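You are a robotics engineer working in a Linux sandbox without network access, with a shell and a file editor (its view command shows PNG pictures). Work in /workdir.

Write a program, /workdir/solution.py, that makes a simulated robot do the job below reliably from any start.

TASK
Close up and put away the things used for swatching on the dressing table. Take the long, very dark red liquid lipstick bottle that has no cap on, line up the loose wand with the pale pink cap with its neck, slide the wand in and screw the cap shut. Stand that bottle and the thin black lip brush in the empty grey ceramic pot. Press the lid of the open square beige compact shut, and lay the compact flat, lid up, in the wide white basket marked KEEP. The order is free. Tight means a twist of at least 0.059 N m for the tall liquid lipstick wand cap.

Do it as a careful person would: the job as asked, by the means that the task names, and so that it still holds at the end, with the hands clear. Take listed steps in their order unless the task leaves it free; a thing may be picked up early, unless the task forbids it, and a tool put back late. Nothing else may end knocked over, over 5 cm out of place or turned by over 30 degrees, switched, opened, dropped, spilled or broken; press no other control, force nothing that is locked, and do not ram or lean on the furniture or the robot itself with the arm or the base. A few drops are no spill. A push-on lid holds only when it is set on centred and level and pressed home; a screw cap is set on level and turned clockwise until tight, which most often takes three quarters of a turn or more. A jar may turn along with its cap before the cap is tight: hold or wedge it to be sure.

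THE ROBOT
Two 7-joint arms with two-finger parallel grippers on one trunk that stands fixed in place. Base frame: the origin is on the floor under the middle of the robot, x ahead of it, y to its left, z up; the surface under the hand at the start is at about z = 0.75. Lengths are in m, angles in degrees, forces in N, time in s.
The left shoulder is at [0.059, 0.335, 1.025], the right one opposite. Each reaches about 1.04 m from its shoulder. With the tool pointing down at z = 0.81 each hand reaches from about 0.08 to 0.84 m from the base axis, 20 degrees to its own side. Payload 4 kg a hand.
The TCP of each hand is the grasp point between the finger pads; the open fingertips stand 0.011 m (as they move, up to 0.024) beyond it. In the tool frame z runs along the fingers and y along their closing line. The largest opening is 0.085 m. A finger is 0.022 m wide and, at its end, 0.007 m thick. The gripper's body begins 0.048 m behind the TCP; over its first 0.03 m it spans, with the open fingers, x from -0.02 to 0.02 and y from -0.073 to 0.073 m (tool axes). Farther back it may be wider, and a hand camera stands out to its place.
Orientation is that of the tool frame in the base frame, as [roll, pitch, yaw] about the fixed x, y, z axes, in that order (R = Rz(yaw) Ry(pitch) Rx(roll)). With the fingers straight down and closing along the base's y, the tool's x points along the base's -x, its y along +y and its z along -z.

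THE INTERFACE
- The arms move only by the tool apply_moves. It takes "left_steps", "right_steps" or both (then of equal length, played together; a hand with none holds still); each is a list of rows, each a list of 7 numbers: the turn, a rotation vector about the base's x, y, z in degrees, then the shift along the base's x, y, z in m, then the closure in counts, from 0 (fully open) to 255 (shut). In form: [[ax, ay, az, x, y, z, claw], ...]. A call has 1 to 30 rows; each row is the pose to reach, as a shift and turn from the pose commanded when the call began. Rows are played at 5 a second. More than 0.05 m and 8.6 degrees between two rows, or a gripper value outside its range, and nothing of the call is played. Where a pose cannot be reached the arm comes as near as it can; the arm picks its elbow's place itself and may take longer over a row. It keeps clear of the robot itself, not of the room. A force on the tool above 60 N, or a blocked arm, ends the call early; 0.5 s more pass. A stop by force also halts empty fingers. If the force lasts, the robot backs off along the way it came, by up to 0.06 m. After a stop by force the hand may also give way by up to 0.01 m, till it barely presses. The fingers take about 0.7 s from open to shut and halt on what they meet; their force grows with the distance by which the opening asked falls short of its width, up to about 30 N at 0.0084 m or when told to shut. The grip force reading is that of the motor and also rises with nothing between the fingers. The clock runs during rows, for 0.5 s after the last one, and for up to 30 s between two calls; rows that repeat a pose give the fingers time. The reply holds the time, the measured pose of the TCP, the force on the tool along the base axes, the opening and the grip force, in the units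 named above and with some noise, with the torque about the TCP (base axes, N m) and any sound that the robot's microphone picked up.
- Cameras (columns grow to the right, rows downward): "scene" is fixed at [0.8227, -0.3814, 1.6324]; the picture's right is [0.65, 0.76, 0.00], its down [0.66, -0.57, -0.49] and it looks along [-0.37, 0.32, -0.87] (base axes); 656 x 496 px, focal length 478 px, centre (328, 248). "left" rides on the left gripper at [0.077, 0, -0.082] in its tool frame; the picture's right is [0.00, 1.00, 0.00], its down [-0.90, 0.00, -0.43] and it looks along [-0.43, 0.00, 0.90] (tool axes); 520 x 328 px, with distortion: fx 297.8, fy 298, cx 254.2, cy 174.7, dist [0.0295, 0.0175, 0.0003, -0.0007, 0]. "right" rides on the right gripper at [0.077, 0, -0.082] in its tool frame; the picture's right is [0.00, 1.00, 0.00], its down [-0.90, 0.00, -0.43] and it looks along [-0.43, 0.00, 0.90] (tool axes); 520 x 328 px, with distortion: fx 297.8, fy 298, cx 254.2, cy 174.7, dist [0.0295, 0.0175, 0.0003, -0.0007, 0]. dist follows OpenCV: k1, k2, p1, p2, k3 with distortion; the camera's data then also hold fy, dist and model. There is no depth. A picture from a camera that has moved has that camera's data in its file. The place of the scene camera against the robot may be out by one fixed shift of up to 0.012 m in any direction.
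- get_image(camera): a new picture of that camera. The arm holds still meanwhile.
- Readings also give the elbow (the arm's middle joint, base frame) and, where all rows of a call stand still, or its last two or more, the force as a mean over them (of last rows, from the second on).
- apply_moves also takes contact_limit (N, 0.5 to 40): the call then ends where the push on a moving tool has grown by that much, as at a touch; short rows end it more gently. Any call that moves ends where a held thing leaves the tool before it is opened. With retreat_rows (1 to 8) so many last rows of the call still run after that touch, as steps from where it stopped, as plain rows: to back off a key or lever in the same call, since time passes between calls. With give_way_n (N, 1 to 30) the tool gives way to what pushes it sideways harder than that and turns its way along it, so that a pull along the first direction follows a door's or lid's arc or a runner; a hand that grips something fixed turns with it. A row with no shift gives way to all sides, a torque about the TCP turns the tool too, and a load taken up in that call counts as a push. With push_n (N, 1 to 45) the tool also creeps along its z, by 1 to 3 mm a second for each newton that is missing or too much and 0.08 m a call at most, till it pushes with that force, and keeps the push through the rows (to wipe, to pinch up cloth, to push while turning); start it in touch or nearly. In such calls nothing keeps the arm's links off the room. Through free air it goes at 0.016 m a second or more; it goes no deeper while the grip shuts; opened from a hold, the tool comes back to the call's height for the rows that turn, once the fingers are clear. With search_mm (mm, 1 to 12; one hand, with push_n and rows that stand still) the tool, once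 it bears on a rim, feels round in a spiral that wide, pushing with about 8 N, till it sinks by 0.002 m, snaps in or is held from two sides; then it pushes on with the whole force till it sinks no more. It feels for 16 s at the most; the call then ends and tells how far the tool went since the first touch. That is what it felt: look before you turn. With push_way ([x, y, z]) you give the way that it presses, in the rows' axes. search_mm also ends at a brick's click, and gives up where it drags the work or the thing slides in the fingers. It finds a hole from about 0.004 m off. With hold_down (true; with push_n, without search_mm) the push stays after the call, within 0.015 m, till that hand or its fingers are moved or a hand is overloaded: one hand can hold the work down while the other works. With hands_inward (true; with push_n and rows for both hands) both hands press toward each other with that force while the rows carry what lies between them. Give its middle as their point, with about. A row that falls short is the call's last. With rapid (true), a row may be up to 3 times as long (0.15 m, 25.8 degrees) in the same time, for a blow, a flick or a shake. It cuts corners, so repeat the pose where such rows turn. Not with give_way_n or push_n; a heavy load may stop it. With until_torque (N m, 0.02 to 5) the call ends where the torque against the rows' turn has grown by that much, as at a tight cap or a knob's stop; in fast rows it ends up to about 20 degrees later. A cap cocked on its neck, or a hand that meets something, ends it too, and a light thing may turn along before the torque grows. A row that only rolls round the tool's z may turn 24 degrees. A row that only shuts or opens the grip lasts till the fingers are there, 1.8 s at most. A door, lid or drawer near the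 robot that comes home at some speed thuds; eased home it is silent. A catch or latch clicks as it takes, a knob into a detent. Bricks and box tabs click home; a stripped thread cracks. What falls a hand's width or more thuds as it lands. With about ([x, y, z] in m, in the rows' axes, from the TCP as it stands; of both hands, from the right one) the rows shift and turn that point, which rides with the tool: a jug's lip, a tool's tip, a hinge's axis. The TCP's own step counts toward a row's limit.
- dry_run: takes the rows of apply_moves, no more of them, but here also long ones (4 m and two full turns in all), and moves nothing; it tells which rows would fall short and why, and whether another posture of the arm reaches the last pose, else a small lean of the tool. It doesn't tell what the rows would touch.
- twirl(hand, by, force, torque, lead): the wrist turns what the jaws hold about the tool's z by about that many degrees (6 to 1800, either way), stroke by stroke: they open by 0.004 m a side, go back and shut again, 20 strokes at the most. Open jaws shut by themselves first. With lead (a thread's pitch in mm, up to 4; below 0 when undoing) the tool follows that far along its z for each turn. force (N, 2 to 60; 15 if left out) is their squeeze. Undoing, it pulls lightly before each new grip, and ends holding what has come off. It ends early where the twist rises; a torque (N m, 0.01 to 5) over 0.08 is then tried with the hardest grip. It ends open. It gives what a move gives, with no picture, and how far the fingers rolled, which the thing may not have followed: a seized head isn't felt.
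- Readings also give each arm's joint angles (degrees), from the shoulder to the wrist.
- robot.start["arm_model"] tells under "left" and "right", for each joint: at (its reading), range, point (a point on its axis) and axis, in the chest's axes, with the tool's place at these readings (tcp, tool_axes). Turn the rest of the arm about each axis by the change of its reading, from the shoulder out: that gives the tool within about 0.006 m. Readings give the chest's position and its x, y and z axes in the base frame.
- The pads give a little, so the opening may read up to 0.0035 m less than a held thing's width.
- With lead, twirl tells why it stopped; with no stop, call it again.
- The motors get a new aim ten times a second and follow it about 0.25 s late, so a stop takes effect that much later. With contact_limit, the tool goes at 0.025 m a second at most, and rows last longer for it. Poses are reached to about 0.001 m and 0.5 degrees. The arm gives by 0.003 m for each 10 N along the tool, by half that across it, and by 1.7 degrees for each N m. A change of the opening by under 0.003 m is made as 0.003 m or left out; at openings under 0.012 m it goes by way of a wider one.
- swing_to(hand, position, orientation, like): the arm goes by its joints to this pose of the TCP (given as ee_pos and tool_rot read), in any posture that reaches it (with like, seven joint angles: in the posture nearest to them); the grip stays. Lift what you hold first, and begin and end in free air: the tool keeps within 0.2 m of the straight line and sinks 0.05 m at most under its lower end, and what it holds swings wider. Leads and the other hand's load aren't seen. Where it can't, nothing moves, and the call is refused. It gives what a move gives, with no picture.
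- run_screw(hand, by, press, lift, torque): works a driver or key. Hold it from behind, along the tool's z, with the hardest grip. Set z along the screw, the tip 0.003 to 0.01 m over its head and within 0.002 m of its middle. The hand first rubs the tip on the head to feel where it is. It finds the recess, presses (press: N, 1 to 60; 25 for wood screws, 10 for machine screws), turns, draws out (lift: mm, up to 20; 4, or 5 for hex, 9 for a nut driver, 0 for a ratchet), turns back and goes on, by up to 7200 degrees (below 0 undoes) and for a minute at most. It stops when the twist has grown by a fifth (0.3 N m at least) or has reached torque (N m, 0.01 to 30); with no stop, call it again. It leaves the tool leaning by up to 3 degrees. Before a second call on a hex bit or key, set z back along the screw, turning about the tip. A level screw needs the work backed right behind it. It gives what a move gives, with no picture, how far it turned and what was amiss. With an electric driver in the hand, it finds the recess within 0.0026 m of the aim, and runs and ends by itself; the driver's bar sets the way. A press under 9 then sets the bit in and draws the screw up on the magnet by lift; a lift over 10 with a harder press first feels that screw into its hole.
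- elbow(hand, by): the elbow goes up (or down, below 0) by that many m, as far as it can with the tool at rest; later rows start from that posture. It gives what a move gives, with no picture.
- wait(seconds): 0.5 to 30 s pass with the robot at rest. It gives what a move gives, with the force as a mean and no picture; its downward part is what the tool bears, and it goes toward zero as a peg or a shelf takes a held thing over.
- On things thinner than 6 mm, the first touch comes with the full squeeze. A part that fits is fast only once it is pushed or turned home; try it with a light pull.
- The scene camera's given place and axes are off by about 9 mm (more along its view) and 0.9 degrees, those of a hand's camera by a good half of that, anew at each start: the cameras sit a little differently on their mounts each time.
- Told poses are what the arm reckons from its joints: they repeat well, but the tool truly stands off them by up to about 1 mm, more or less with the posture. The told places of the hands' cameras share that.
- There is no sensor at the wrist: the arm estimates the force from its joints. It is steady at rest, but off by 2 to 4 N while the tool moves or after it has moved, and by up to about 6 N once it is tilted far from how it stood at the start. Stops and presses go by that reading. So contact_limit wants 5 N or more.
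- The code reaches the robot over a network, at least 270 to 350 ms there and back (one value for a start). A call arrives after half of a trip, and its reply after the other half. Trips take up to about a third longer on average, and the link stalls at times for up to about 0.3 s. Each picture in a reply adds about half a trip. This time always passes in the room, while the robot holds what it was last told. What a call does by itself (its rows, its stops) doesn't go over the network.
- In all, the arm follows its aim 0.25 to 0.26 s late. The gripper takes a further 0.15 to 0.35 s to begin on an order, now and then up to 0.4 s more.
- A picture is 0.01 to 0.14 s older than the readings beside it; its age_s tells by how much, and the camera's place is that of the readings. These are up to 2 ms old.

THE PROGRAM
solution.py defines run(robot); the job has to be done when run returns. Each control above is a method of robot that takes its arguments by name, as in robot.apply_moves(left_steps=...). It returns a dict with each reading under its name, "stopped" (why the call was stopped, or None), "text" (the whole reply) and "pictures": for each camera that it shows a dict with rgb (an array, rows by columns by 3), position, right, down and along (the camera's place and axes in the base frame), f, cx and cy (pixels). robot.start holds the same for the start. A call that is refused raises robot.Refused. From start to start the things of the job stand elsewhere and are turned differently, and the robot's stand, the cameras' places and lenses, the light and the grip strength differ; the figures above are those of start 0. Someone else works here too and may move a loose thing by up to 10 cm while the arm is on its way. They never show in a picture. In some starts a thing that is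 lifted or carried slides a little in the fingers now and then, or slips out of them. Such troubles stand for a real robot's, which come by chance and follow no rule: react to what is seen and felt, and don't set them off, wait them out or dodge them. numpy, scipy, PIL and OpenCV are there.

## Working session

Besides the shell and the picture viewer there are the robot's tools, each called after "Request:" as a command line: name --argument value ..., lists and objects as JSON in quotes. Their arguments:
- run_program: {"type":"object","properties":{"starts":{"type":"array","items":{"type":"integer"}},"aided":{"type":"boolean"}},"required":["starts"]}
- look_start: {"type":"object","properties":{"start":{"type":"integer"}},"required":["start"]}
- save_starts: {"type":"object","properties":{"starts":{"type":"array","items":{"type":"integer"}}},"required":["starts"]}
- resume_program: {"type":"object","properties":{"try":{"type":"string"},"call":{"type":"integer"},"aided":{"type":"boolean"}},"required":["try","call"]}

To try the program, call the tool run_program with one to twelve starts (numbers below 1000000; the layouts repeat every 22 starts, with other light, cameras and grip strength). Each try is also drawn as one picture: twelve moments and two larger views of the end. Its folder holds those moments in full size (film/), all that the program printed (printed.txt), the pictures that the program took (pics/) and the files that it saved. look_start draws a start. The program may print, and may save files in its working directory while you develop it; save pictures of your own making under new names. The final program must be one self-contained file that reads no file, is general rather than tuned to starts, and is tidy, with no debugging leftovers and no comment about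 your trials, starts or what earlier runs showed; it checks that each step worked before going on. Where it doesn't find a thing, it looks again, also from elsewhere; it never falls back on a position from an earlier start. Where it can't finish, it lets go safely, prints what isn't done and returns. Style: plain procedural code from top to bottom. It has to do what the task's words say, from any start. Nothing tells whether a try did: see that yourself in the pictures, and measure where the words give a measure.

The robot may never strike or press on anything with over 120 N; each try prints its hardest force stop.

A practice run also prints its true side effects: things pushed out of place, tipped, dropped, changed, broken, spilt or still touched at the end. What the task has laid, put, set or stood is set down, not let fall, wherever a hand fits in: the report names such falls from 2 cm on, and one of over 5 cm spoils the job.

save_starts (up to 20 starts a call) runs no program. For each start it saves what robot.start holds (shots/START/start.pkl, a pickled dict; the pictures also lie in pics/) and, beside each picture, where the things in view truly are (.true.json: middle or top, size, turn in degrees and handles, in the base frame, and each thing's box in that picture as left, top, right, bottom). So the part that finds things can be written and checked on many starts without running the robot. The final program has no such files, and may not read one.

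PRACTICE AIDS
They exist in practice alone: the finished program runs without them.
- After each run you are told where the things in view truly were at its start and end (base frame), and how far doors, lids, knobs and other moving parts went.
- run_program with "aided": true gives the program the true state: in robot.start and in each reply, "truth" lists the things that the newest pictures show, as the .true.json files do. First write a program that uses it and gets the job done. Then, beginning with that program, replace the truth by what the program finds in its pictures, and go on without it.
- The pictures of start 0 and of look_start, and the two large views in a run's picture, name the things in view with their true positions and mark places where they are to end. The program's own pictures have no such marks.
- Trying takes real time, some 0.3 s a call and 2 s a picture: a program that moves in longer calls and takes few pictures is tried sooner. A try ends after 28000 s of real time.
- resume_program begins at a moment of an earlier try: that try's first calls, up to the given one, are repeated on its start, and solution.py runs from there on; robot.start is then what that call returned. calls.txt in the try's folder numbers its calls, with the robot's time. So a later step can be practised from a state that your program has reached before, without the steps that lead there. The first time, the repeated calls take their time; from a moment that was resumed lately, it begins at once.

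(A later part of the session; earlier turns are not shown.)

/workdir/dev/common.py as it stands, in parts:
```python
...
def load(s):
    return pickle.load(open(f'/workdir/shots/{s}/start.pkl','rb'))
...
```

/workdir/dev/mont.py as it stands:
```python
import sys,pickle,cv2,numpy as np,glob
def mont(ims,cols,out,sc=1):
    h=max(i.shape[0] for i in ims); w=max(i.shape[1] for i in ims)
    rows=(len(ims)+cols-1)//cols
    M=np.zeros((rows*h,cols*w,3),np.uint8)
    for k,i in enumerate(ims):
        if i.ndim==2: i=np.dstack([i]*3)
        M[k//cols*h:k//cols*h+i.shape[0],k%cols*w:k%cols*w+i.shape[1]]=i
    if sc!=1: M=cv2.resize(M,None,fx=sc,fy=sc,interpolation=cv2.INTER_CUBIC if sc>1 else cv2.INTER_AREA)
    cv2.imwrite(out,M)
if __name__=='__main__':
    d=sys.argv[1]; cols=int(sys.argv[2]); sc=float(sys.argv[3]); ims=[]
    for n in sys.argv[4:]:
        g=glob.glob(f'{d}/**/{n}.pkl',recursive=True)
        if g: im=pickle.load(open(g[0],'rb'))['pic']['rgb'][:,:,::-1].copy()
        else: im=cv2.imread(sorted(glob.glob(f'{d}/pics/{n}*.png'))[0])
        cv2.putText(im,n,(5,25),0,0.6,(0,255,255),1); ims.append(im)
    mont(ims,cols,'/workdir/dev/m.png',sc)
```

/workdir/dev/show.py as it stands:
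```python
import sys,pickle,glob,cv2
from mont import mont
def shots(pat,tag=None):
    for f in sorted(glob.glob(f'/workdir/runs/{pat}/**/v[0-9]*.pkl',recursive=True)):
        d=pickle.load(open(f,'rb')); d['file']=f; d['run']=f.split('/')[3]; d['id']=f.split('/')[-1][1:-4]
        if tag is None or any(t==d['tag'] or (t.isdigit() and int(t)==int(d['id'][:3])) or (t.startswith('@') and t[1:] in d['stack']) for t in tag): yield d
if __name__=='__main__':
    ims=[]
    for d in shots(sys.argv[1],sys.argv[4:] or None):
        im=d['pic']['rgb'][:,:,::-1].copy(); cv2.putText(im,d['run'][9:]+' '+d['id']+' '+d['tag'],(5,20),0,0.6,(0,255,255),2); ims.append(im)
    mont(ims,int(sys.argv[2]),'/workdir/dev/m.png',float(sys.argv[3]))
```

```bash
cd /workdir; cat src/a_motion.py src/b_camera.py
```

```text
"""Close the compact and the liquid lipstick, and put them and the lip brush away."""
import itertools

import cv2
import numpy as np
from scipy.ndimage import map_coordinates
from scipy.spatial.transform import Rotation

AHEAD, LEFT, UP = np.eye(3)
SIDE = {"left": 1, "right": -1}
TABLE = 0.75
WIDEST = 0.085
UPPER_ARM, FOREARM, WRIST_TO_TCP = 0.421, 0.314, 0.31
REST_POSTURE = [0, 10, 0, 104, 0, 65, 5]

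COMPACT_HALF, COMPACT_BASE, COMPACT_SHUT, LID_OPEN = 0.034, 0.009, 0.015, 80
BASKET_HALF, BASKET_HEIGHT = (0.128, 0.088), 0.056
POT_RADIUS, POT_BORE, POT_HEIGHT, POT_FLOOR = 0.033, 0.029, 0.085, 0.004
LENGTH = {"bottle": 0.092, "wand": 0.094, "capped bottle": 0.106, "brush": 0.148}
RADIUS = {"bottle": 0.0085, "wand": 0.0085, "capped bottle": 0.0085, "brush": 0.0035}
WAND_DEPTH = 0.077      # of the wand's tip in the bottle when the cap sits on the thread
THREAD_PITCH = 2.0      # mm
SNUG, TIGHT = 0.075, 0.12   # N m

# How a rod is taken: the distance from its first end, which way the tool's x runs along it, the fingers' lean.
BODY_GRIP, CAP_GRIP, WAND_GRIP = (0.045, 1, 0), (0.012, 1, 0), (0.010, 1, 40)
CARRY_GRIPS = {"bottle": BODY_GRIP, "capped bottle": BODY_GRIP, "wand": CAP_GRIP, "brush": (0.078, 1, 0)}
POT_GRIPS = {"capped bottle": (0.098, -1, 40), "brush": (0.104, -1, 40)}

HOVER = 0.06    # height of the last look before the fingers go down
OVER_POT = POT_HEIGHT + 0.017
TOUCH = 5       # N
UNSEEN, LIKELY, SURE = 0.5, 0.72, 0.83     # fits of a model to a picture

readings = {}   # the robot's newest readings
openings = {}   # hand -> the opening that its fingers are told to keep
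mounts = {}     # hand -> true less told place of its camera, in the tool frame
places = {}     # thing on the table -> (point, direction) as last seen
holds = {}      # hand -> (thing, its point, its direction) in the tool frame
takes = []      # the poses at which a hand has set out to take something
facts = {}      # the table's front edge, and how far the job has come


# ---------------------------------------------------------------- geometry

def unit(v):
    v = np.asarray(v, float)
    return v / np.maximum(np.linalg.norm(v, axis=-1, keepdims=True), 1e-12)


def heading(azimuth, elevation=0.0):
    a, e = np.radians([azimuth, elevation])
    return np.array([np.cos(e) * np.cos(a), np.cos(e) * np.sin(a), np.sin(e)])


def azimuth_of(v):
    return np.degrees(np.arctan2(v[1], v[0]))


def angle_between(a, b):
    return np.degrees(np.arccos(np.clip(unit(a) @ unit(b), -1, 1)))


def turn(axis, degrees):
    return cv2.Rodrigues(unit(axis) * np.radians(degrees))[0]


def frame(z, x):
    """Axes with this z, and with x as near as may be to the given one."""
    z = unit(z)
    x = unit(x - z * np.dot(x, z))
    return np.column_stack([x, np.cross(z, x), z])


def rectangle(half_x, half_y, z, count=20):
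    t = np.linspace(-1, 1, count)
    sides = [(t, t * 0 + s) for s in (-1, 1)] + [(t * 0 + s, t) for s in (-1, 1)]
    return np.vstack([np.column_stack([x * half_x, y * half_y, t * 0 + z]) for x, y in sides])


def circle(radius, z, count=36):
    a = np.linspace(0, 2 * np.pi, count, endpoint=False)
    return np.column_stack([radius * np.cos(a), radius * np.sin(a), a * 0 + z])


def open_lid(points):
    """From the compact's lid lying shut to the lid standing open."""
    hinge = np.array([-COMPACT_HALF, 0, COMPACT_BASE])
    return hinge + (points - hinge) @ turn(-LEFT, LID_OPEN).T


def middle(name, place):
    return place[0] + place[1] * LENGTH.get(name, 0) / 2


def placed(points, place):
    """Points of a thing on the table, from its own axes into the base frame."""
    return place[0] + points @ frame(UP, place[1]).T


# ---------------------------------------------------------------- arms and grippers

def note(reply):
    readings.update(reply)
    return reply


def pose(hand):
    axes = Rotation.from_euler("xyz", readings[hand + "_tool_rot"], degrees=True).as_matrix()
    return np.array(readings[hand + "_ee_pos"], float), axes


def shoulder(hand):
    return np.array(readings["chest position"]) + [0.059, 0.335 * SIDE[hand], 0]


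def fingertip(opening):
    """How far the fingertips stand beyond the TCP."""
    return np.interp(opening, [0, 0.018, 0.035, 0.05, 0.065, WIDEST], [0.024, 0.0243, 0.0232, 0.0212, 0.018, 0.011])


def lean_and_yaw(hand, p, axes):
    """The tool's lean from straight down, its yaw, and the yaw at the middle of the wrist's range."""
    lean = unit(np.cross(-UP, axes[:, 2])) * np.radians(angle_between(-UP, axes[:, 2]))
    yaw = azimuth_of(cv2.Rodrigues(-lean)[0] @ axes[:, 0])
    neutral = azimuth_of(p - 0.15 * axes[:, 2] - shoulder(hand)) - 25 * SIDE[hand]
    return lean, neutral + (yaw - neutral + 180) % 360 - 180, neutral


def strain(hand, p, axes):
    """How awkward a pose is for the arm: near 0 at ease, 1 at the end of a joint's range."""
    arm = p - WRIST_TO_TCP * axes[:, 2] - shoulder(hand)
    span = np.linalg.norm(arm)
    droop = np.arccos(np.clip((span ** 2 + FOREARM ** 2 - UPPER_ARM ** 2) / (2 * span * FOREARM), -1, 1))
    forearm = heading(azimuth_of(arm), np.degrees(np.arcsin(arm[2] / span) - droop))
    _, yaw, neutral = lean_and_yaw(hand, p, axes)
    return max(abs(span - 0.48) / 0.24, abs(yaw - neutral) / 165, angle_between(forearm, axes[:, 2]) / 115) ** 8


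def hand_boxes(opening):
    """The hand as boxes (low corner, high corner) in the tool frame, for y >= 0."""
    y, tip = opening / 2, fingertip(opening)
    return np.array([
        [[-0.011, y, tip - 0.04], [0.011, y + 0.008, tip]],
        [[-0.011, y, tip - 0.04], [0.011, y + 0.014, tip - 0.012]],
        [[-0.016, y, -0.06], [0.016, y + 0.027, tip - 0.04]],
        [[-0.02, 0, -0.08], [0.02, 0.063 + 0.25 * y, -0.048]],
        [[-0.075, 0, -0.14], [0.1, 0.045, -0.065]]])


def outline(name, place):
    """Points on a thing that the hand has to keep off."""
    if name == "basket":
        points = np.vstack([rectangle(*np.subtract(BASKET_HALF, 0.15 * d), BASKET_HEIGHT - d) for d in (0, 0.02, 0.04)])
    elif name == "pot":
        points = np.vstack([circle(POT_RADIUS, z, 16) for z in np.arange(POT_HEIGHT, 0, -0.02)])
    elif name in LENGTH:
        points = rectangle(LENGTH[name] / 2, RADIUS[name], 0.003, 10) + AHEAD * LENGTH[name] / 2
    else:
        points = rectangle(COMPACT_HALF, COMPACT_HALF, COMPACT_SHUT, 7)
        if name == "open compact":
            points = np.vstack([points, open_lid(points)])
    return placed(points, place)


def obstacles(but=None):
    return np.vstack([[9 * AHEAD]] + [outline(name, place) for name, place in places.items() if name != but])


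def crowding(p, axes, opening, points):
    """How near the hand comes to these points: 0 from 15 mm off, 1 at a touch, more inside."""
    local = (points - p) @ axes
    local[:, 1] = abs(local[:, 1])
    boxes = hand_boxes(opening)
    beyond = np.maximum(boxes[:, None, 0] - local, local - boxes[:, None, 1])
    gap = (np.linalg.norm(np.maximum(beyond, 0), axis=2) + np.minimum(beyond.max(axis=2), 0)).min()
    return max(0.0, 1 - gap / 0.015) ** 2


def effort(hand, p, axes, opening, points):
    """The cost of coming down to a pose: under 1 it is within reach and clear of the points."""
    return max(strain(hand, p, axes), strain(hand, p + 0.1 * UP, axes)) + crowding(p, axes, opening, points)


def headroom(start, goal, radius=0.08):
    """The height over the table at which a carried thing of this radius clears what stands on its way."""
    points, way = obstacles(), np.linspace(start[:2], goal[:2], 30)
    near = np.linalg.norm(points[:, None, :2] - way, axis=2).min(axis=1) < radius
    return np.max(points[near, 2] - TABLE, initial=0.0) + 0.018


def course(hand, start, goal, step):
    """Poses from start to goal that keep the wrist's roll in range, and a held thing's foot on a straight line."""
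    (lean0, yaw0, _), (lean1, yaw1, _) = lean_and_yaw(hand, *start), lean_and_yaw(hand, *goal)
    if abs(yaw1 - yaw0) > 340:
        yaw1 -= np.copysign(360, yaw1 - yaw0)
    turning = np.degrees(np.linalg.norm(lean1 - lean0)) + abs(yaw1 - yaw0)
    count = int(np.ceil(max(1, np.linalg.norm(goal[0] - start[0]) / step, turning / 8)))
    foot, poses = holds[hand][1] if hand in holds else np.zeros(3), []
    for t in np.arange(1, count + 1) / count:
        axes = cv2.Rodrigues(lean0 + (lean1 - lean0) * t)[0] @ frame(-UP, heading(yaw0 + (yaw1 - yaw0) * t))
        poses.append(((1 - t) * (start[0] + start[1] @ foot) + t * (goal[0] + goal[1] @ foot) - axes @ foot, axes))
    return poses


def closure(hand):
    return int(np.clip(round(255 * (1 - openings[hand] / WIDEST)), 0, 255))


def move(robot, hand, p, axes=None, step=0.04, **options):
    """Move straight to a pose; False if something stopped the hand on the way."""
    start = pose(hand)
    step = min(step, 0.02) if hand in holds else step
    poses = course(hand, start, (p, start[1] if axes is None else axes), step)
    while poses:
        part, poses = poses[:22], poses[22:]
        rows = [[*Rotation.from_matrix(a @ start[1].T).as_rotvec(degrees=True).tolist(),
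                 *(q - start[0]).tolist(), closure(hand)] for q, a in part]
        reply = note(robot.apply_moves(**{hand + "_steps": rows}, **options))
        if reply["stopped"] or np.linalg.norm(pose(hand)[0] - part[-1][0]) > 0.01:
            return False
        start = part[-1]
    return True


def shift(robot, hand, by, **options):
    return move(robot, hand, pose(hand)[0] + by, **options)


def rise(robot, hand, level):
    return pose(hand)[0][2] > level - 0.003 or shift(robot, hand, UP * (level - pose(hand)[0][2]), step=0.025)


def travel(robot, hand, p, axes, level=TABLE + 0.13):
    """Go to a pose by way of a level above the things on the table."""
    over = np.array([p[0], p[1], max(p[2], level)])
    return rise(robot, hand, level) and move(robot, hand, over, axes) and (p[2] >= level or move(robot, hand, p, axes))


def feel(robot, hand, p, axes, way=-UP):
    """Go this way to where a touch is due, slowly at the last; how far short of there the hand stopped."""
    for ahead, step in ((-0.009, 0.005), (0.008, 0.002)):
        for _ in range(2):
            arrived = move(robot, hand, p + ahead * way, axes, step, contact_limit=TOUCH)
            short = (p - pose(hand)[0]) @ way
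            if short < 0.003 or not all(map(still_held, holds)):
                return short
            if arrived:
                break
        else:
            break
    return short


def still_held(hand):
    width = 2 * RADIUS.get(holds[hand][0], COMPACT_HALF)
    return width - 0.004 < readings[hand + "_grip_width"] < width + 0.003


def set_fingers(robot, hand, opening):
    openings[hand] = opening
    note(robot.apply_moves(**{hand + "_steps": [[0, 0, 0, 0, 0, 0, closure(hand)]]}))


def tilted(along, tilt):
    """Tool axes with x toward a level direction and the fingers leaning that way."""
    return frame(heading(azimuth_of(along), tilt - 90), along)


def table_grip(point, along, tilt, width):
    """The pose at which the pads, this far apart, lie on both sides of a point and just touch the table."""
    axes = tilted(along, tilt)
    sin, cos = axes[2, 0], -axes[2, 2]
    height = fingertip(width) * cos + 0.011 * abs(sin)
    p = point - along * (fingertip(width) * sin - np.clip(0.03 * sin, -0.007, 0.007))
    return np.array([p[0], p[1], TABLE + height]), axes


def rest_pose(hand):
    return np.array([0.42, 0.38 * SIDE[hand], TABLE + 0.25]), tilted(AHEAD, 0)


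def unwind(robot, hand):
    """Swing to the rest pose, with the elbow up and the wrist in the middle of its range."""
    p, axes = rest_pose(hand)
    try:
        note(robot.swing_to(hand=hand, position=p.tolist(), like=REST_POSTURE,
                            orientation=Rotation.from_matrix(axes).as_euler("xyz", degrees=True).tolist()))
    except robot.Refused:
        travel(robot, hand, p, axes)


def park(robot, hand):
    if hand not in holds and np.linalg.norm(pose(hand)[0] - rest_pose(hand)[0]) > 0.02:
        arrived = travel(robot, hand, *rest_pose(hand))
        twisted = abs(np.subtract(readings[hand + "_joint angles"], REST_POSTURE)).max() > 35
        if pose(hand)[0][2] > TABLE + 0.12 and (twisted or not arrived):
            unwind(robot, hand)


def make_room(robot, hand):
    park(robot, "left" if hand == "right" else "right")


# ---------------------------------------------------------------- hand cameras

def project(view, points):
    """Pixel (column, row) of each point."""
    c = (points - view["position"]) @ view["axes"]
    depth = np.maximum(c[..., 2], 0.005)
    x, y = c[..., 0] / depth, c[..., 1] / depth
    k1, k2, p1, p2, k3 = view.get("dist", np.zeros(5))
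    r2 = np.minimum(x * x + y * y, 2.0)
    gain = 1 + r2 * (k1 + r2 * (k2 + r2 * k3)) + 2 * p1 * np.clip(y, -2, 2) + 2 * p2 * np.clip(x, -2, 2)
    return np.stack([view["cx"] + view["f"] * (x * gain + p2 * r2),
                     view["cy"] + view.get("fy", view["f"]) * (y * gain + p1 * r2)], axis=-1)


def sample(image, pixels):
    """The image's values at these pixels; nan outside it."""
    return map_coordinates(image, [pixels[..., 1], pixels[..., 0]], order=1, cval=np.nan)


def in_tool_frame(hand, picture):
    p, axes = pose(hand)
    return dict(picture, position=(picture["position"] - p) @ axes,
                axes=axes.T @ np.column_stack([picture["right"], picture["down"], picture["along"]]))


def pad_edges(opening):
    """Points on the inner outline of both finger pads, and the outline's direction there."""
    tip, corner = fingertip(opening), np.radians([15, 30, 45, 60, 75])
    x = np.r_[np.full(10, -0.011), np.linspace(-0.006, 0.006, 10), -0.007 - 0.004 * np.sin(corner)]
    z = np.r_[np.linspace(-0.02, -0.005, 10), np.zeros(10), -0.004 + 0.004 * np.cos(corner)] + tip
    slope = np.r_[np.full(10, np.pi / 2), np.zeros(10), corner]
    points = np.column_stack([x, x * 0 + opening / 2, z])
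    ways = np.column_stack([np.cos(slope), x * 0, np.sin(slope)])
    return np.vstack([points, points * [1, -1, 1]]), np.vstack([ways, -ways])


def find_mount(shots):
    """How far a camera sits off its told place, from its own fingers in (tool frame view, opening) pairs."""
    greys = [cv2.GaussianBlur(view["rgb"].mean(axis=2), (0, 0), 1) for view, _ in shots]

    def contrast(millimetres, reach):
        total = 0
        for (view, opening), grey in zip(shots, greys):
            points, ways = pad_edges(opening)
            points = points - millimetres[..., None, :] / 1000
            at = project(view, points)
            normal = unit(project(view, points + 1e-4 * ways) - at)[..., ::-1] * [1, -1]
            total += np.nan_to_num(sample(grey, at + reach * normal) - sample(grey, at - reach * normal)).mean(axis=-1)
        return total

    grid = np.array(list(itertools.product(np.arange(-13.5, 14, 1.5), repeat=3)))
    best = grid[np.argmax(contrast(grid, 3))]
    for reach in (2, 1):
        best = climb(lambda offsets: contrast(offsets, reach), best, np.full(3, 0.5))
    return best / 1000


def climb(score, start, steps, halvings=4):
    """Pattern search for the peak of a score that takes many parameter sets at once."""
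    around = np.array(list(itertools.product((0, -1, 1), repeat=len(start))))
    for _ in range(60):
        trials = start + around * steps
        scores = score(trials)
        start = trials[np.argmax(scores)]
        if np.argmax(scores) == 0:
            steps, halvings = np.divide(steps, 2), halvings - 1
            if halvings == 0:
                break
    return start


def box_mask(view, boxes):
    """Where these boxes, each given by its corners, lie in the picture."""
    mask = np.zeros(view["rgb"].shape[:2], np.uint8)
    for corners in boxes:
        if ((corners - view["position"]) @ view["axes"][:, 2]).mean() > 0.02:
            cv2.fillConvexPoly(mask, cv2.convexHull(np.round(project(view, corners)).astype(np.int32)), 1)
    return cv2.dilate(mask, np.ones((5, 5), np.uint8)) > 0


def finger_corners(hand):
    p, axes = pose(hand)
    boxes = hand_boxes(readings[hand + "_grip_width"])[:4]
    boxes[3, 0, 1] = boxes[0, 0, 1]
    return [p + (np.array(list(itertools.product(*box.T))) * [1, side, 1]) @ axes.T
            for box in boxes for side in (1, -1)]


def ramp(values, zero, one):
    return np.clip((values - zero) / (one - zero), 0, 1)


def table_grid(first_x, last_x, half_y, z, step):
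    return np.array(np.meshgrid(np.arange(first_x, last_x, step), np.arange(-half_y, half_y, step), z)).T[0]


def table_colour(view, rgb):
    pixels = project(view, table_grid(facts["edge"], 0.7, 0.42, TABLE, 0.008)).reshape(-1, 2).astype(int)
    pixels = pixels[((pixels >= 0) & (pixels < rgb.shape[1::-1])).all(axis=1)]
    colours = rgb[pixels[:, 1], pixels[:, 0]] if len(pixels) > 50 else rgb.reshape(-1, 3)
    grey = colours.mean(axis=1)
    return np.median(colours[grey >= 0.7 * np.percentile(grey, 90)], axis=0) + 1e-3


def disc(radius):
    return cv2.getStructuringElement(cv2.MORPH_ELLIPSE, (2 * radius + 1,) * 2)


def colour_maps(view):
    """How well each pixel fits each colour, from 0 to 1, with the table top taken as white."""
    rgb = cv2.GaussianBlur(view["rgb"].astype(np.float32), (0, 0), 0.6)
    local = (rgb + 8) / (cv2.medianBlur(np.ascontiguousarray(view["rgb"]), 31) + np.float32(8))
    rgb /= table_colour(view, rgb)
    soft = cv2.GaussianBlur(rgb, (0, 0), 1.0)
    grey = rgb.mean(axis=2)
    warm = (soft[..., 0] - soft[..., 1:].mean(axis=2)) / (soft.mean(axis=2) + 0.2)
    ridge = grey / (cv2.GaussianBlur(grey, (0, 0), 4) + 1e-3) - 1
    glint = ramp(cv2.morphologyEx(grey, cv2.MORPH_TOPHAT, disc(4)), 0.04, 0.12)
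    glare = ramp(cv2.morphologyEx(grey, cv2.MORPH_TOPHAT, np.ones((45, 45))), 0.12, 0.25) * ramp(grey, 1.05, 1.2)
    matt, darkest = cv2.morphologyEx(grey, cv2.MORPH_OPEN, disc(3)), cv2.erode(grey, disc(8))
    ink = ramp(matt - darkest, 0.22, 0.12) * ramp(darkest, 0.62, 0.45) * ramp(warm, 0.15, 0.09)
    light, tinted, orange = ramp(grey, 0.4, 0.62), ramp(warm, 0.035, 0.1), ramp(warm, 0.3, 0.39)
    wine = tinted * ramp(grey, 0.7, 0.45) * (1 - orange)
    metal = tinted * ramp(grey, 0.3, 0.48) * (1 - orange)
    metal = np.maximum(metal, np.maximum(glint, glare) * cv2.dilate(metal, disc(4)))
    shiny = 1 - (1 - tinted) * (1 - glare)
    case = ramp(warm, 0.08, 0.17) * np.maximum(ramp(grey, 0.35, 0.55), ramp(warm, 0.19, 0.23))
    cream = ramp(cv2.GaussianBlur(local[..., 0] - local[..., 2], (0, 0), 0.8), 0.015, 0.045)
    stem = np.maximum(cream, ramp(local.mean(axis=2), 0.75, 0.6))
    return {
        "any": np.ones_like(grey), "light": light, "dark": 1 - light, "dusky": ramp(grey, 0.8, 0.5),
        "neutral": 1 - tinted, "plain": light * (1 - tinted), "black": (1 - light) * ramp(warm, 0.15, 0.09),
        "wine": np.maximum(wine, glint * cv2.dilate(wine, disc(4))),
        "metal": metal, "shiny": shiny, "dull": 1 - shiny,
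        "ink": ink, "not ink": (1 - ink) * ramp(grey, 0.25, 0.45), "stem": stem, "bare": 1 - stem,
        "case": case, "not case": 1 - case, "beige": case * (1 - orange), "orange": orange,
        "brown": ramp(warm, 0.16, 0.26),
        "rim": ramp(ridge, 0.01, 0.12) * light * (1 - tinted), "even": ramp(ridge, 0.08, 0.0)}


def make_view(hand, picture):
    """A picture with its camera's true place and its colour maps, blank where the hand's own fingers show."""
    view = dict(picture, position=picture["position"] + pose(hand)[1] @ mounts[hand],
                axes=np.column_stack([picture["right"], picture["down"], picture["along"]]))
    hidden = box_mask(view, finger_corners(hand))
    hidden[:2] = True
    view["colours"] = {name: np.where(hidden, np.nan, fit) for name, fit in colour_maps(view).items()}
    return view
```

```bash
cd /workdir; cat src/c_models.py; cat src/z_harness.py; cat dev/sub.py dev/sum.py
```

```text
# ---------------------------------------------------------------- what the things look like
# A model is a list of parts (weight, colour inside, colour outside, points, outward normals, depth).
# Flat things have x, y, z from the middle of their foot. Rods have x from their first end, y across
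# the line of sight, z toward the camera, and a fourth number for how far a round end face bulges.

def flanks(weight, inside, outside, first, last, radius, last_radius=None):
    along = np.linspace(first, last, 8)
    radii = np.linspace(radius, last_radius or radius, 8)
    points = np.array([[s, side * r, 0, 0] for s, r in zip(along, radii) for side in (-1, 1)])
    return weight, inside, outside, points, np.sign(points) * [0, 1, 0, 0], 0.7 * radii.min()


def end_face(weight, inside, outside, at, way, radius):
    points = np.array([[at, k * radius, 0, way * radius * np.sqrt(1 - k * k)] for k in (-0.5, -0.2, 0.2, 0.5)])
    return weight, inside, outside, points, np.array([way, 0, 0, 0]), 0.004


def seam(weight, inside, outside, at, radius):
    points = np.array([[at, k * radius, radius * np.sqrt(1 - k * k), 0] for k in (-0.4, 0, 0.4)])
    return weight, inside, outside, points, np.array([1, 0, 0, 0]), 0.004


def patch(weight, colour, points):
    return weight, colour, "any", np.array(points, float), 0, 0


def stripe(weight, colour, first, last, offsets=(0,)):
    return patch(weight, colour, [[s, y, 0, 0] for s in np.linspace(first, last, 8) for y in offsets])


def square_edge(weight, inside, outside, half, z):
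    points = rectangle(half, half, z, 7)
    points = points[abs(abs(points[:, 0]) - abs(points[:, 1])) > 1e-6]
    return weight, inside, outside, points, np.trunc(points / half * 1.01) * [1, 1, 0], 0.008


def models():
    neck = [flanks(2, "black", "light", 0.0865, 0.091, 0.0042), end_face(1, "black", "light", 0.092, 1, 0.004)]
    cap = [flanks(3, "metal", "neutral", 0.088, 0.105, 0.0085), end_face(1, "metal", "neutral", 0.108, 1, 0.0085)]
    stem = [flanks(2, "stem", "bare", 0.084, 0.091, 0.002), flanks(2, "stem", "bare", 0.06, 0.08, 0.0015),
            end_face(1, "stem", "bare", 0.094, 1, 0.001)]
    butt = end_face(1, "dusky", "light", 0.001, -1, 0.002)
    rim = rectangle(*np.subtract(BASKET_HALF, 0.0043), BASKET_HEIGHT, 14).reshape(4, 14, 3)[:, 1:-1]
    _, _, _, edge, out, depth = square_edge(0, "", "", COMPACT_HALF, COMPACT_BASE)
    edge, out = edge[out[:, 0] >= 0], out[out[:, 0] >= 0]
    return {
        "bottle": [flanks(3, "wine", "neutral", 0.01, 0.078, 0.007), end_face(1, "wine", "neutral", 0.006, -1, 0.006),
                   *neck, stripe(2, "dark", 0.083, 0.09), stripe(1, "neutral", 0.097, 0.105)],
        "capped bottle": [flanks(3, "wine", "neutral", 0.01, 0.076, 0.007), *cap, stripe(1, "neutral", -0.018, -0.01)],
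        "held capped bottle": [flanks(3, "shiny", "dull", 0.088, 0.105, 0.0085),
                               end_face(2, "shiny", "dull", 0.108, 1, 0.0085)],
        "held bottle": neck + [flanks(2, "dark", "light", 0.062, 0.08, 0.0078)],
        "held wand": stem,
        "foot of capped bottle": [flanks(2, "dark", "light", 0.009, 0.06, 0.0074),
                                  end_face(2, "dark", "light", 0.001, -1, 0.005)],
        "foot of brush": [flanks(2, "ink", "not ink", 0.006, 0.055, 0.0021, 0.0033), butt],
        "top of capped bottle": cap,
        "top of brush": [stripe(1, "black", 0.07, 0.095), stripe(1, "shiny", 0.11, 0.13), stripe(1, "brown", 0.134, 0.142),
                         *(stripe(1, "neutral", 0.11, 0.14, [y]) for y in (-0.0075, 0.0075))],
        "wand": [flanks(4, "metal", "neutral", 0.002, 0.021, 0.0085), flanks(2, "stem", "bare", 0.032, 0.058, 0.0015),
                 *stem, end_face(1, "metal", "neutral", 0, -1, 0.0085),
                 stripe(2, "plain", 0.04, 0.096, (-0.007, 0.007))],
        "brush": [flanks(2, "ink", "not ink", 0.06, 0.1, 0.0027, 0.0025),
                  flanks(2, "ink", "not ink", 0.006, 0.055, 0.0017, 0.0026), butt,
                  seam(1, "black", "metal", 0.105, 0.003), stripe(1, "metal", 0.11, 0.125),
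                  stripe(1, "light", 0, 0.09, (-0.009, 0.009))],
        "compact": [patch(2, "beige", rectangle(0.014, 0.014, COMPACT_SHUT, 3)),
                    square_edge(4, "beige", "not case", COMPACT_HALF, COMPACT_SHUT - 0.003)],
        "open compact": [patch(2, "case", rectangle(0.02, 0.02, COMPACT_BASE, 3)),
                         patch(1, "orange", rectangle(0.016, 0.016, COMPACT_BASE, 3)),
                         square_edge(1, "orange", "beige", 0.024, COMPACT_BASE),
                         (2, "case", "not case", edge, out, depth),
                         patch(3, "case", open_lid(edge - 0.002 * out + 0.003 * UP))],
        "pot": [patch(1, "dusky", circle(0.012, POT_HEIGHT, 8)),
                patch(3, "rim", circle(POT_BORE + 0.002, POT_HEIGHT)),
                patch(1, "even", circle(POT_BORE - 0.003, POT_HEIGHT))],
        "basket": [patch(1, "rim", side) for side in rim]}


MODELS = models()


def match(view, name, origins, ways, margin, colours=None, prune=False):
    """How well a thing fits the picture (0 to 1) at each origin and direction, probed margin from its outline."""
    colours = colours or view["colours"]
    rod = MODELS[name][0][3].shape[1] == 4
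    sides = unit(np.cross(view["position"] - origins if rod else UP, ways))
    axes = np.stack([ways, sides, np.cross(ways, sides)], axis=1)
    camera = np.einsum("nij,nj->ni", axes, view["position"] - origins)
    whole = sum(part[0] for part in MODELS[name])
    scores, live = np.ones(len(origins)), np.arange(len(origins))

    def probe(colour, points):
        world = origins[live, None] + points[:, :3] @ axes[live]
        if rod:
            bulge = points[:, 3] * np.minimum(abs(points[:, 0] - camera[live, :1]) / camera[live, 2:], 3)
            world += bulge[..., None] * ways[live, None]
        return sample(colours[colour], project(view, world))

    for weight, inside, outside, points, normals, depth in MODELS[name]:
        fits = probe(inside, points - normals * min(margin, depth))
        if outside != "any":
            fits *= probe(outside, points + normals * margin)
        scores[live] *= (0.03 + 0.97 * np.nan_to_num(fits, nan=UNSEEN).mean(axis=1)) ** (weight / whole)
        if prune:
            live = live[np.argsort(-scores[live])]
            keep = max(500, len(live) // (1 if points is MODELS[name][0][3] else 3))
            scores[live[keep:]], live = 0, live[:keep]
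    return scores


def widened(view, name, pixels):
    """The colour maps of a model, spread out so that a rough guess fits as well."""
    blur = pixels / 2 or 1.3
    used = {colour for part in MODELS[name] for colour in part[1:3]}
    return {colour: cv2.GaussianBlur(cv2.dilate(np.nan_to_num(view["colours"][colour]), disc(pixels)), (0, 0), blur)
            * view["colours"]["any"] for colour in used}


def table_poses(name, trials):
    """Origins and directions for rows of (x, y, yaw), where x and y place the middle of the model's first part."""
    anchor = MODELS[name][0][3].mean(axis=0)
    ways = np.column_stack([np.cos(trials[:, 2]), np.sin(trials[:, 2]), np.zeros(len(trials))])
    points = np.column_stack([trials[:, :2], np.full(len(trials), TABLE + RADIUS.get(name, 0))])
    return points - anchor[0] * ways - anchor[1] * np.cross(UP, ways), ways


def fit_near(view, name, place):
    """The best fit of a thing on the table close to this place: (score, place)."""
    pixel = (view["position"][2] - TABLE) / view["f"]
    spread = widened(view, name, int(0.0015 / pixel) + 1)
    best = np.r_[placed(MODELS[name][0][3].mean(axis=0)[:3], place)[:2], np.radians(azimuth_of(place[1]))]
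    best = climb(lambda t: match(view, name, *table_poses(name, t), 0.003, spread), best, [0.003, 0.003, 0.05], 2)
    best = climb(lambda t: match(view, name, *table_poses(name, t), 1.5 * pixel), best, [0.001, 0.001, 0.015], 3)
    origins, ways = table_poses(name, best[None])
    return match(view, name, origins, ways, 0.003)[0], (origins[0], ways[0])


def find_on_table(view, name):
    """The best fit of a thing anywhere on the table: (score, place)."""
    pixel = (view["position"][2] - TABLE) / view["f"]
    _, colour, _, points, _, _ = MODELS[name][0]
    spots = table_grid(facts["edge"] - 0.02, facts["edge"] + 0.46, 0.5,
                       TABLE + RADIUS.get(name, 0) + points[0, 2], 0.005).reshape(-1, 3)
    spots = spots[sample(widened(view, name, int(0.0015 / pixel) + 1)[colour], project(view, spots)) > 0.5]
    if not len(spots):
        return 0.0, None
    yaws = np.radians([0.0] if name == "pot" else np.arange(0, 360, 6))
    trials = np.column_stack([np.repeat(spots[:, :2], len(yaws), axis=0), np.tile(yaws, len(spots))])
    origins, ways = table_poses(name, trials)
    scores = match(view, name, origins, ways, 0.004, widened(view, name, int(0.005 / pixel) + 1), prune=True)
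    fits = []
    for _ in range(8):
        best = np.argmax(scores)
        scores[(np.hypot(*(trials - trials[best])[:, :2].T) < 0.02) & (ways @ ways[best] > 0.9)] = 0
        fits.append(fit_near(view, name, (origins[best], ways[best])))
    return max(fits, key=lambda fit: fit[0])


def find_in_pot(view, name):
    """The best fit of a rod that stands or leans in the pot: the score, and its top from the pot's middle."""
    room = POT_BORE - RADIUS[name]
    feet = np.vstack([circle(room, POT_FLOOR, 24), circle(room / 2, POT_FLOOR, 12), [POT_FLOOR * UP]])
    mouth = table_grid(-room - 0.004, room + 0.004, room + 0.004, POT_HEIGHT, 0.0015).reshape(-1, 3)
    mouth = mouth[np.hypot(mouth[:, 0], mouth[:, 1]) < room + 0.004]
    ways, feet = unit(mouth - feet[:, None]).reshape(-1, 3), np.repeat(feet, len(mouth), axis=0)
    scores = match(view, "top of " + name, places["pot"][0] + feet, ways, 0.003)
    return scores.max(), (feet + LENGTH[name] * ways)[np.argmax(scores)]


def find_edge(views):
    """Where the table top begins, ahead of the robot."""
    grid = table_grid(0.2, 0.6, 0.35, TABLE, 0.003)
    plain = np.hstack([sample(view["colours"]["plain"], project(view, grid)) for view in views])
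    share = np.nansum(plain, axis=1) / (np.isfinite(plain).sum(axis=1) + 10)
    return grid[np.argmin(np.cumsum(share - 0.4)), 0, 0]


def fit_hold(hand, views, model):
    """Measure how a rod sits in the hand: the fit, and how far its free end is from where it was taken to be."""
    name, origin, way = holds[hand]
    p, axes = pose(hand)
    grip = (0.016 * UP - origin) @ way
    across = np.cross(way, LEFT)

    def local(trials, camera=0):
        slide, sink, pitch, side, skew, discord = trials.T[:, :, None]
        ways = unit(way * np.cos(pitch) + across * np.sin(pitch) + LEFT * skew)
        return origin + grip * way + sink * across + side * LEFT + (slide + camera * discord - grip) * ways, ways

    def fit(trials, margin, maps=(None, None)):
        fits = []
        for view, colours, camera in zip(views, maps, (1, -1) if len(views) == 2 else (0,)):
            origins, ways = local(trials, camera)
            fits.append(match(view, model, p + origins @ axes.T, ways @ axes.T, margin, colours))
        return np.prod(fits, axis=0) ** (1 / len(views))

    def merit(trials, margin, maps):
        squares = (trials / [0.008, 0.002, 0.12, 0.002, 0.03, 0.002]) ** 2
        doubt = np.sqrt(1 + squares[:, :3]).sum(axis=1) + squares[:, 3:].sum(axis=1) / 2
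        return fit(trials, margin, maps) - 0.06 * doubt / len(views) ** 2

    rough, fine = ([widened(view, model, pixels) for view in views] for pixels in (4, 0))
    trials = np.array(list(itertools.product(np.arange(-0.03, 0.031, 0.003), (-0.003, 0, 0.003),
                                             np.arange(-0.9, 0.91, 0.03), (-0.002, 0, 0.002), [0], [0])))
    steps, peaks = np.array([0.001, 0.001, 0.015, 0.001, 0.015, 0.001]), []
    for best in (np.zeros(6), trials[np.argmax(merit(trials, 0.002, rough))]):
        best = climb(lambda t: merit(t, 0.002, rough), best, 2 * steps, 2)
        best = climb(lambda t: merit(t, 0.002, fine), best, steps, 2)
        peaks.append(climb(lambda t: merit(t, 0.001, fine), best, steps / 2, 3))
    best = peaks[np.argmax(merit(np.array(peaks), 0.001, fine))][None]
    holds[hand] = (name, *(row[0] for row in local(best)))
    end = LENGTH[name] if way[0] > 0 else 0
    return fit(best, 0.002)[0], np.linalg.norm(holds[hand][1] + end * holds[hand][2] - origin - end * way)


# ======== dev harness
import pickle as _pk, sys as _sys, traceback as _tb, time as _time
TRUE = {}
_LOG = []
_KEYS = {"tall liquid lipstick": "bot", "tall liquid lipstick wand cap": "wand", "lip brush": "brush", "brush pot": "pot", "blush compact": "cmp", "keep basket": "bas", "blush compact lid": "lid"}
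def log(*a):
    with open("log.txt", "a") as f: print(*a, file=f)
def _stack():
    return ">".join(f.name for f in _tb.extract_stack() if f.filename == _stack.__code__.co_filename and f.name not in ("run", "_stack", "_take", "__init__", "move", "shift", "call", "<module>", "<listcomp>"))
class _Proxy:
    def __init__(s, robot):
        s._r = robot; s.n = 0; s.Refused = robot.Refused; s.start = robot.start; s.last = {}; s.st = ""
        s._take("start", {}, robot.start)
    def _take(s, name, kw, r):
        for t in r.get("truth") or []:
            if "top" not in t: TRUE[t["name"]] = t
        st = _stack()
        hand = kw.get("hand") or kw.get("camera") or ("left" if "left_steps" in kw else "right")
        if hand == "scene": hand = "right"
        if name == "dry_run":
            log(f"   dry {st} {'SHORT' if any('fall short' in k for k in r) else 'ok'}"); return
        ch = []
        for k, short in _KEYS.items():
            t = TRUE.get(k)
            if t is None: continue
            v = (tuple(t["centre"]), t.get("yaw"), t.get("tilt")) if short != "lid" else t.get("now")
            if s.last.get(k) != v: ch.append(f"{short}{v}".replace(" ", "")); s.last[k] = v
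        ex = {k: v for k, v in r.items() if k not in ("text", "pictures", "truth", "time", "stopped", "arm_model") and not any(x in k for x in ("ee_pos", "tool_rot", "ft_", "grip_", "joint", "elbow", "chest", "stopped in"))}
        if name == "get_image":
            log(f"{s.n:3d} PIC {hand} {st} {TAG[0]}", *ch)
        else:
            log(f"{s.n:3d} t{r['time']:.0f} {'' if name == 'apply_moves' else name} {hand[0]} {st} p{r[hand + '_ee_pos']} F{r[hand + '_ft_force']} w{r[hand + '_grip_width']}/{r[hand + '_grip_force']} j{[int(a) for a in r[hand + '_joint angles']]}".replace(", ", ","), ("STOP:" + r["stopped"][:60]) if r.get("stopped") else "", ex or "", *ch)
        for cam, pic in (r.get("pictures") or {}).items():
            if cam == "scene" and name == "start": continue
            _pk.dump({"pic": pic, "cam": cam, "S": {k: v for k, v in {**readings, **r}.items() if k not in ("pictures", "text", "truth", "arm_model")}, "T": dict(TRUE), "stack": st, "places": dict(places), "holds": dict(holds), "facts": dict(facts), "mounts": dict(mounts), "tag": TAG[0]}, open(f"v{s.n:03d}{cam[0]}.pkl", "wb"))
        s.n += 1
    def __getattr__(s, name):
        def call(**kw):
            r = getattr(s._r, name)(**kw); s._take(name, kw, r); return r
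        return call
TAG = [""]
_run = run
def run(robot):
    t = _time.process_time()
    _run(_Proxy(robot))
    log("FACTS", facts.get("turned"))
    log("END cpu", round(_time.process_time() - t, 1))

def _fmt(v):
    if isinstance(v, (tuple, list)): return "(" + ",".join(_fmt(x) for x in v) + ")"
    if isinstance(v, dict) or callable(v) or isinstance(v, _Proxy): return "."
    if isinstance(v, np.ndarray): return str(np.round(v, 4).tolist()).replace(" ", "") if v.size <= 5 else "."
    if isinstance(v, float): return f"{v:.4f}"
    return str(v)
def _trace(name, extra=None):
    f = globals()[name]
    def call(*a, **k):
        r = f(*a, **k); log("    =", name, _fmt(a), "->", _fmt(r), extra(a, r) if extra else ""); return r
    globals()[name] = call
def _holdinfo(a, r):
    h = a[0]; n = holds[h][0]; k = {"wand": "tall liquid lipstick wand cap", "brush": "lip brush"}.get(n, "tall liquid lipstick")
    c = held(h, LENGTH[n if n != "capped bottle" else "bottle"] / 2)[0]
    return _fmt(holds[h][1:]) + (" err" + _fmt((c - TRUE[k]["centre"]).round(4) * 1000) if k in TRUE else "")
for _n in "find_mount find_edge best_of still_there feel take lay lay_ready shut_compact stow_compact compact_plan work_spot line_up insert_wand twist_cap seat_cap tighten_cap lower_into_pot screw_cap close_lipstick stand_in_pot find_in_pot free_place".split():
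    if _n in globals(): _trace(_n)
_trace("fit_hold", _holdinfo)
_fit_near = fit_near
def fit_near(*a):
    r = _fit_near(*a)
    if "find_on_table" not in _stack(): log("    = fit_near", _fmt(a), "->", _fmt(r))
    return r

_match = match
def match(view, name, o, w, margin, *a, **k):
    r = _match(view, name, o, w, margin, *a, **k)
    if margin == 0.003 and name.startswith("foot"): log("    = outside", name, _fmt(float(r[0])))
    return r
def sub(p,*pairs):
    p='/workdir/src/'+p; s=open(p).read()
    for a,b in pairs:
        assert s.count(a)==1,(p,a,s.count(a))
        s=s.replace(a,b)
    open(p,'w').write(s)
# short digest of runs: sum.py RUNGLOB
import sys,glob,re
for r in sorted(glob.glob(f'/workdir/runs/{sys.argv[1]}'),key=lambda r:(r.split('_')[0],int(r.split('start')[1]))):
    L=open(r+'/log.txt').read().splitlines(); n='0'; st=''; ev=[]; sc=[]; t=''
    for l in L:
        m=re.match(r'\s*(\d+) (t\d+|PIC)',l)
        if m:
            n=m[1]; st=l
            if m[2]!='PIC': t=m[2]
            s=re.search(r'STOP:(?:stopped in row \d+ \(\w+ hand\): )?(.{25})',l)
            if s and not s[1].startswith(('the force on the tool ch','the twist at')): ev.append(f'{n}:STOP({s[1]})')
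            continue
        m=re.match(r'\s*= (\w+) (.*) -> (.*)',l)
        if l.strip().startswith('= outside'): sc.append('out'+l.split()[-1][1:4])
        if l.startswith('FACTS'): sc.append('turned '+l.split()[1])
        if not m: continue
        f,a,res=m.groups(); v=[float(x) for x in re.findall(r'-?\d+\.\d+',res)[:2]]
        if res.startswith(('False','None')) and f not in('twist_cap',): ev.append(f'{n}:{f}')
        if f=='best_of' and 'confirm' in st and v[0]<.9: ev.append(f'{n}:conf({res.split(",")[-1].strip()[:-1]} {v[0]:.2f})')
        if f=='fit_near' and v[0]<(.7 if 'pot' in a or 'open' in a else .82): ev.append(f'{n}:near({a.split(",")[1]} {v[0]:.2f})')
        if f=='fit_hold': sc.append(''.join(w[0] for w in a.split(',')[-1].split())+f'{v[0]:.2f}'[1:]+f'/{v[1]*1000:.0f}')
        if f=='find_in_pot': sc.append('in'+f'{v[0]:.2f}')
    print(r.split('/')[-1],t,open(r+'/printed.txt').read().strip()[-150:],'|',' '.join(sc[:26]),'\n     !',' '.join(ev[:24]),'...' if len(ev)>24 else '')
```

View /workdir/start0/pics/000_scene.png

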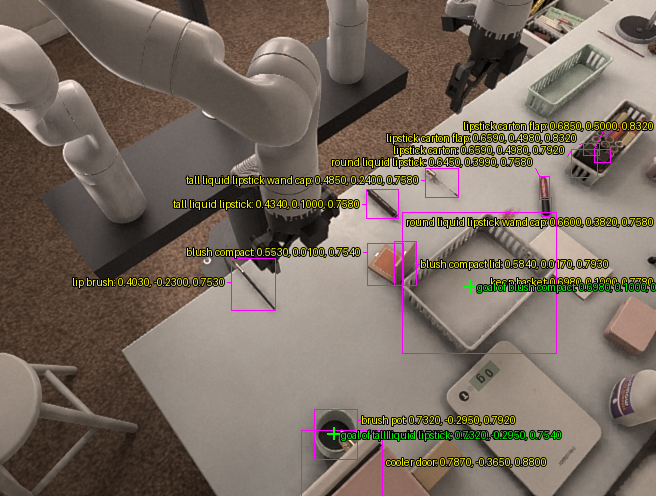

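```bash
cd /workdir; ls runs | tr '\n' ' '; cat dev/lg.sh dev/pick.py
```

```text
003_start0 004_start15 005_start22 006_start22 007_start22 008_start22 009_start22 010_start0 010_start18 011_start0 012_start45 012_start46 012_start48 012_start49 012_start52 012_start53 012_start58 012_start61 012_start62 012_start63 013_start0 013_start3 014_start0 014_start3 015_start1 015_start14 015_start18 015_start2 015_start21 015_start7 016_start14 016_start70 016_start71 016_start72 016_start74 016_start75 016_start76 016_start77 017_start68 017_start74 017_start75 017_start78 017_start79 017_start81 017_start82 017_start83 017_start85 017_start86 018_start88 018_start89 018_start91 018_start94 018_start97 018_start99 #!/bin/bash
# lg.sh RUN from to [width]: log lines between call numbers
awk -v a=$2 -v b=$3 '{ if ($1 ~ /^[0-9]+$/) n=$1+0; if (n>=a && n<=b) print }' /workdir/runs/$1/log.txt | sed -E -e 's/ j\[[^]]*\]//' -e 's/attempt>//' -e 's/(close_lipstick|stow_compact|stand_in_pot)>//' -e "s/\{'(right|left)_mean force': \[[^]]*\]\}//" -e 's/stopped in row ([0-9]+) \((left|right) hand\): the force on the tool changed/F\1/' -e 's/>look>photograph//' -e 's/locate>confirm>look_down/LOC/' -e 's/([^0-9])0\.([0-9])/\1.\2/g' -e "s/\{[^}]*'stops so far': [0-9]+\}//" -e 's/  +/ /g' | cut -c1-${4:-220}
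# pick.py cols scale run:call ...
import sys,cv2
from show import shots
from mont import mont
ims=[]
for a in sys.argv[3:]:
    r,*c=a.split(':'); r=r.replace('/','_start')
    for d in shots(r,c):
        im=d['pic']['rgb'][:,:,::-1].copy(); cv2.putText(im,d['run'][9:]+' '+d['id'],(5,20),0,0.6,(0,255,255),2); ims.append(im)
mont(ims,int(sys.argv[1]),'/workdir/dev/m.png',float(sys.argv[2]))
```

```bash
cd /workdir; ls shots | tr '\n' ' '; ls shots/0 shots/0/pics; python3 - <<'E'
import json,glob,numpy as np
for s in range(22):
    T={}
    for f in glob.glob(f'/workdir/shots/{s}/pics/*.true.json')+glob.glob(f'/workdir/shots/{s+22}/pics/*.true.json')*0:
        d=json.load(open(f))
        for t in (d if isinstance(d,list) else d.get('things',d)):
            T[t['name']]=t
    if 'brush pot' not in T: print(s,'no pot',list(T)); continue
    p=np.array(T['brush pot']['centre'])
    c=T.get('cooler door',{})
    print(s,p,{k:v for k,v in c.items() if k in('centre','handle','handles','yaw')}, T.get('keep basket',{}).get('centre'))
E
```

```text
0 1 10 11 12 13 14 15 16 17 18 19 2 20 21 22 23 24 25 26 27 28 29 3 30 31 32 33 34 35 36 37 38 39 4 5 6 7 8 9 shots/0:
pics
start.pkl

shots/0/pics:
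000_left.json
000_left.png
000_left.true.json
000_right.json
000_right.png
000_right.true.json
000_scene.json
000_scene.png
000_scene.true.json
0 [ 0.732 -0.295  0.792] {'centre': [0.787, -0.365, 0.88], 'handles': [[0.75, -0.299, 0.885]]} [0.698, 0.1, 0.778]
1 [ 0.682 -0.093  0.792] {'centre': [0.737, -0.365, 0.88], 'handles': [[0.7, -0.299, 0.885]]} [0.588, 0.097, 0.778]
2 [ 0.77  -0.283  0.792] {'centre': [0.837, -0.365, 0.88], 'handles': [[0.8, -0.299, 0.885]]} [0.748, 0.1, 0.778]
3 [ 0.618 -0.145  0.792] {'centre': [0.787, -0.415, 0.88], 'handles': [[0.75, -0.349, 0.885]]} [0.658, 0.045, 0.778]
4 [ 0.798 -0.109  0.792] {'centre': [0.837, -0.315, 0.88], 'handles': [[0.8, -0.249, 0.885]]} [0.695, 0.093, 0.778]
5 [ 0.788 -0.206  0.792] {'centre': [0.837, -0.415, 0.88], 'handles': [[0.8, -0.349, 0.885]]} [0.695, -0.024, 0.778]
6 [ 0.737 -0.309  0.792] {'centre': [0.837, -0.415, 0.88], 'handles': [[0.8, -0.349, 0.885]]} [0.663, 0.018, 0.778]
7 [ 0.698 -0.107  0.792] {'centre': [0.837, -0.365, 0.88], 'handles': [[0.8, -0.299, 0.885]]} [0.748, 0.1, 0.778]
8 [ 0.7   -0.098  0.792] {'centre': [0.737, -0.315, 0.88], 'handles': [[0.7, -0.249, 0.885]]} [0.601, 0.103, 0.778]
9 [ 0.598 -0.114  0.792] {'centre': [0.737, -0.365, 0.88], 'handles': [[0.7, -0.299, 0.885]]} [0.648, 0.1, 0.778]
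10 [ 0.689 -0.26   0.792] {'centre': [0.787, -0.365, 0.88], 'handles': [[0.75, -0.299, 0.885]]} [0.643, 0.119, 0.778]
11 [ 0.57  -0.304  0.792] {} [0.64, 0.05, 0.778]
12 [ 0.708 -0.121  0.792] {'centre': [0.737, -0.315, 0.88], 'handles': [[0.7, -0.249, 0.885]]} [0.6, 0.115, 0.778]
13 [ 0.621 -0.237  0.792] {'centre': [0.787, -0.415, 0.88], 'handles': [[0.75, -0.349, 0.885]]} [0.651, 0.025, 0.778]
14 [ 0.702 -0.358  0.792] {'centre': [0.787, -0.415, 0.88], 'handles': [[0.75, -0.349, 0.885]]} [0.698, 0.05, 0.778]
15 [ 0.689 -0.232  0.792] {'centre': [0.787, -0.365, 0.88], 'handles': [[0.75, -0.299, 0.885]]} [0.698, 0.1, 0.778]
16 [ 0.624 -0.283  0.792] {'centre': [0.737, -0.415, 0.88], 'handles': [[0.7, -0.349, 0.885]]} [0.648, 0.05, 0.778]
17 [ 0.647 -0.215  0.792] {'centre': [0.787, -0.415, 0.88], 'handles': [[0.75, -0.349, 0.885]]} [0.654, 0.015, 0.778]
18 [ 0.745 -0.066  0.792] {} [0.738, 0.139, 0.778]
19 [ 0.71  -0.157  0.792] {'centre': [0.787, -0.315, 0.88], 'handles': [[0.75, -0.249, 0.885]]} None
20 [ 0.611 -0.177  0.792] {'centre': [0.787, -0.315, 0.88], 'handles': [[0.75, -0.249, 0.885]]} [0.674, 0.05, 0.778]
21 [ 0.786 -0.14   0.792] {'centre': [0.837, -0.365, 0.88], 'handles': [[0.8, -0.299, 0.885]]} [0.696, 0.066, 0.778]
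```

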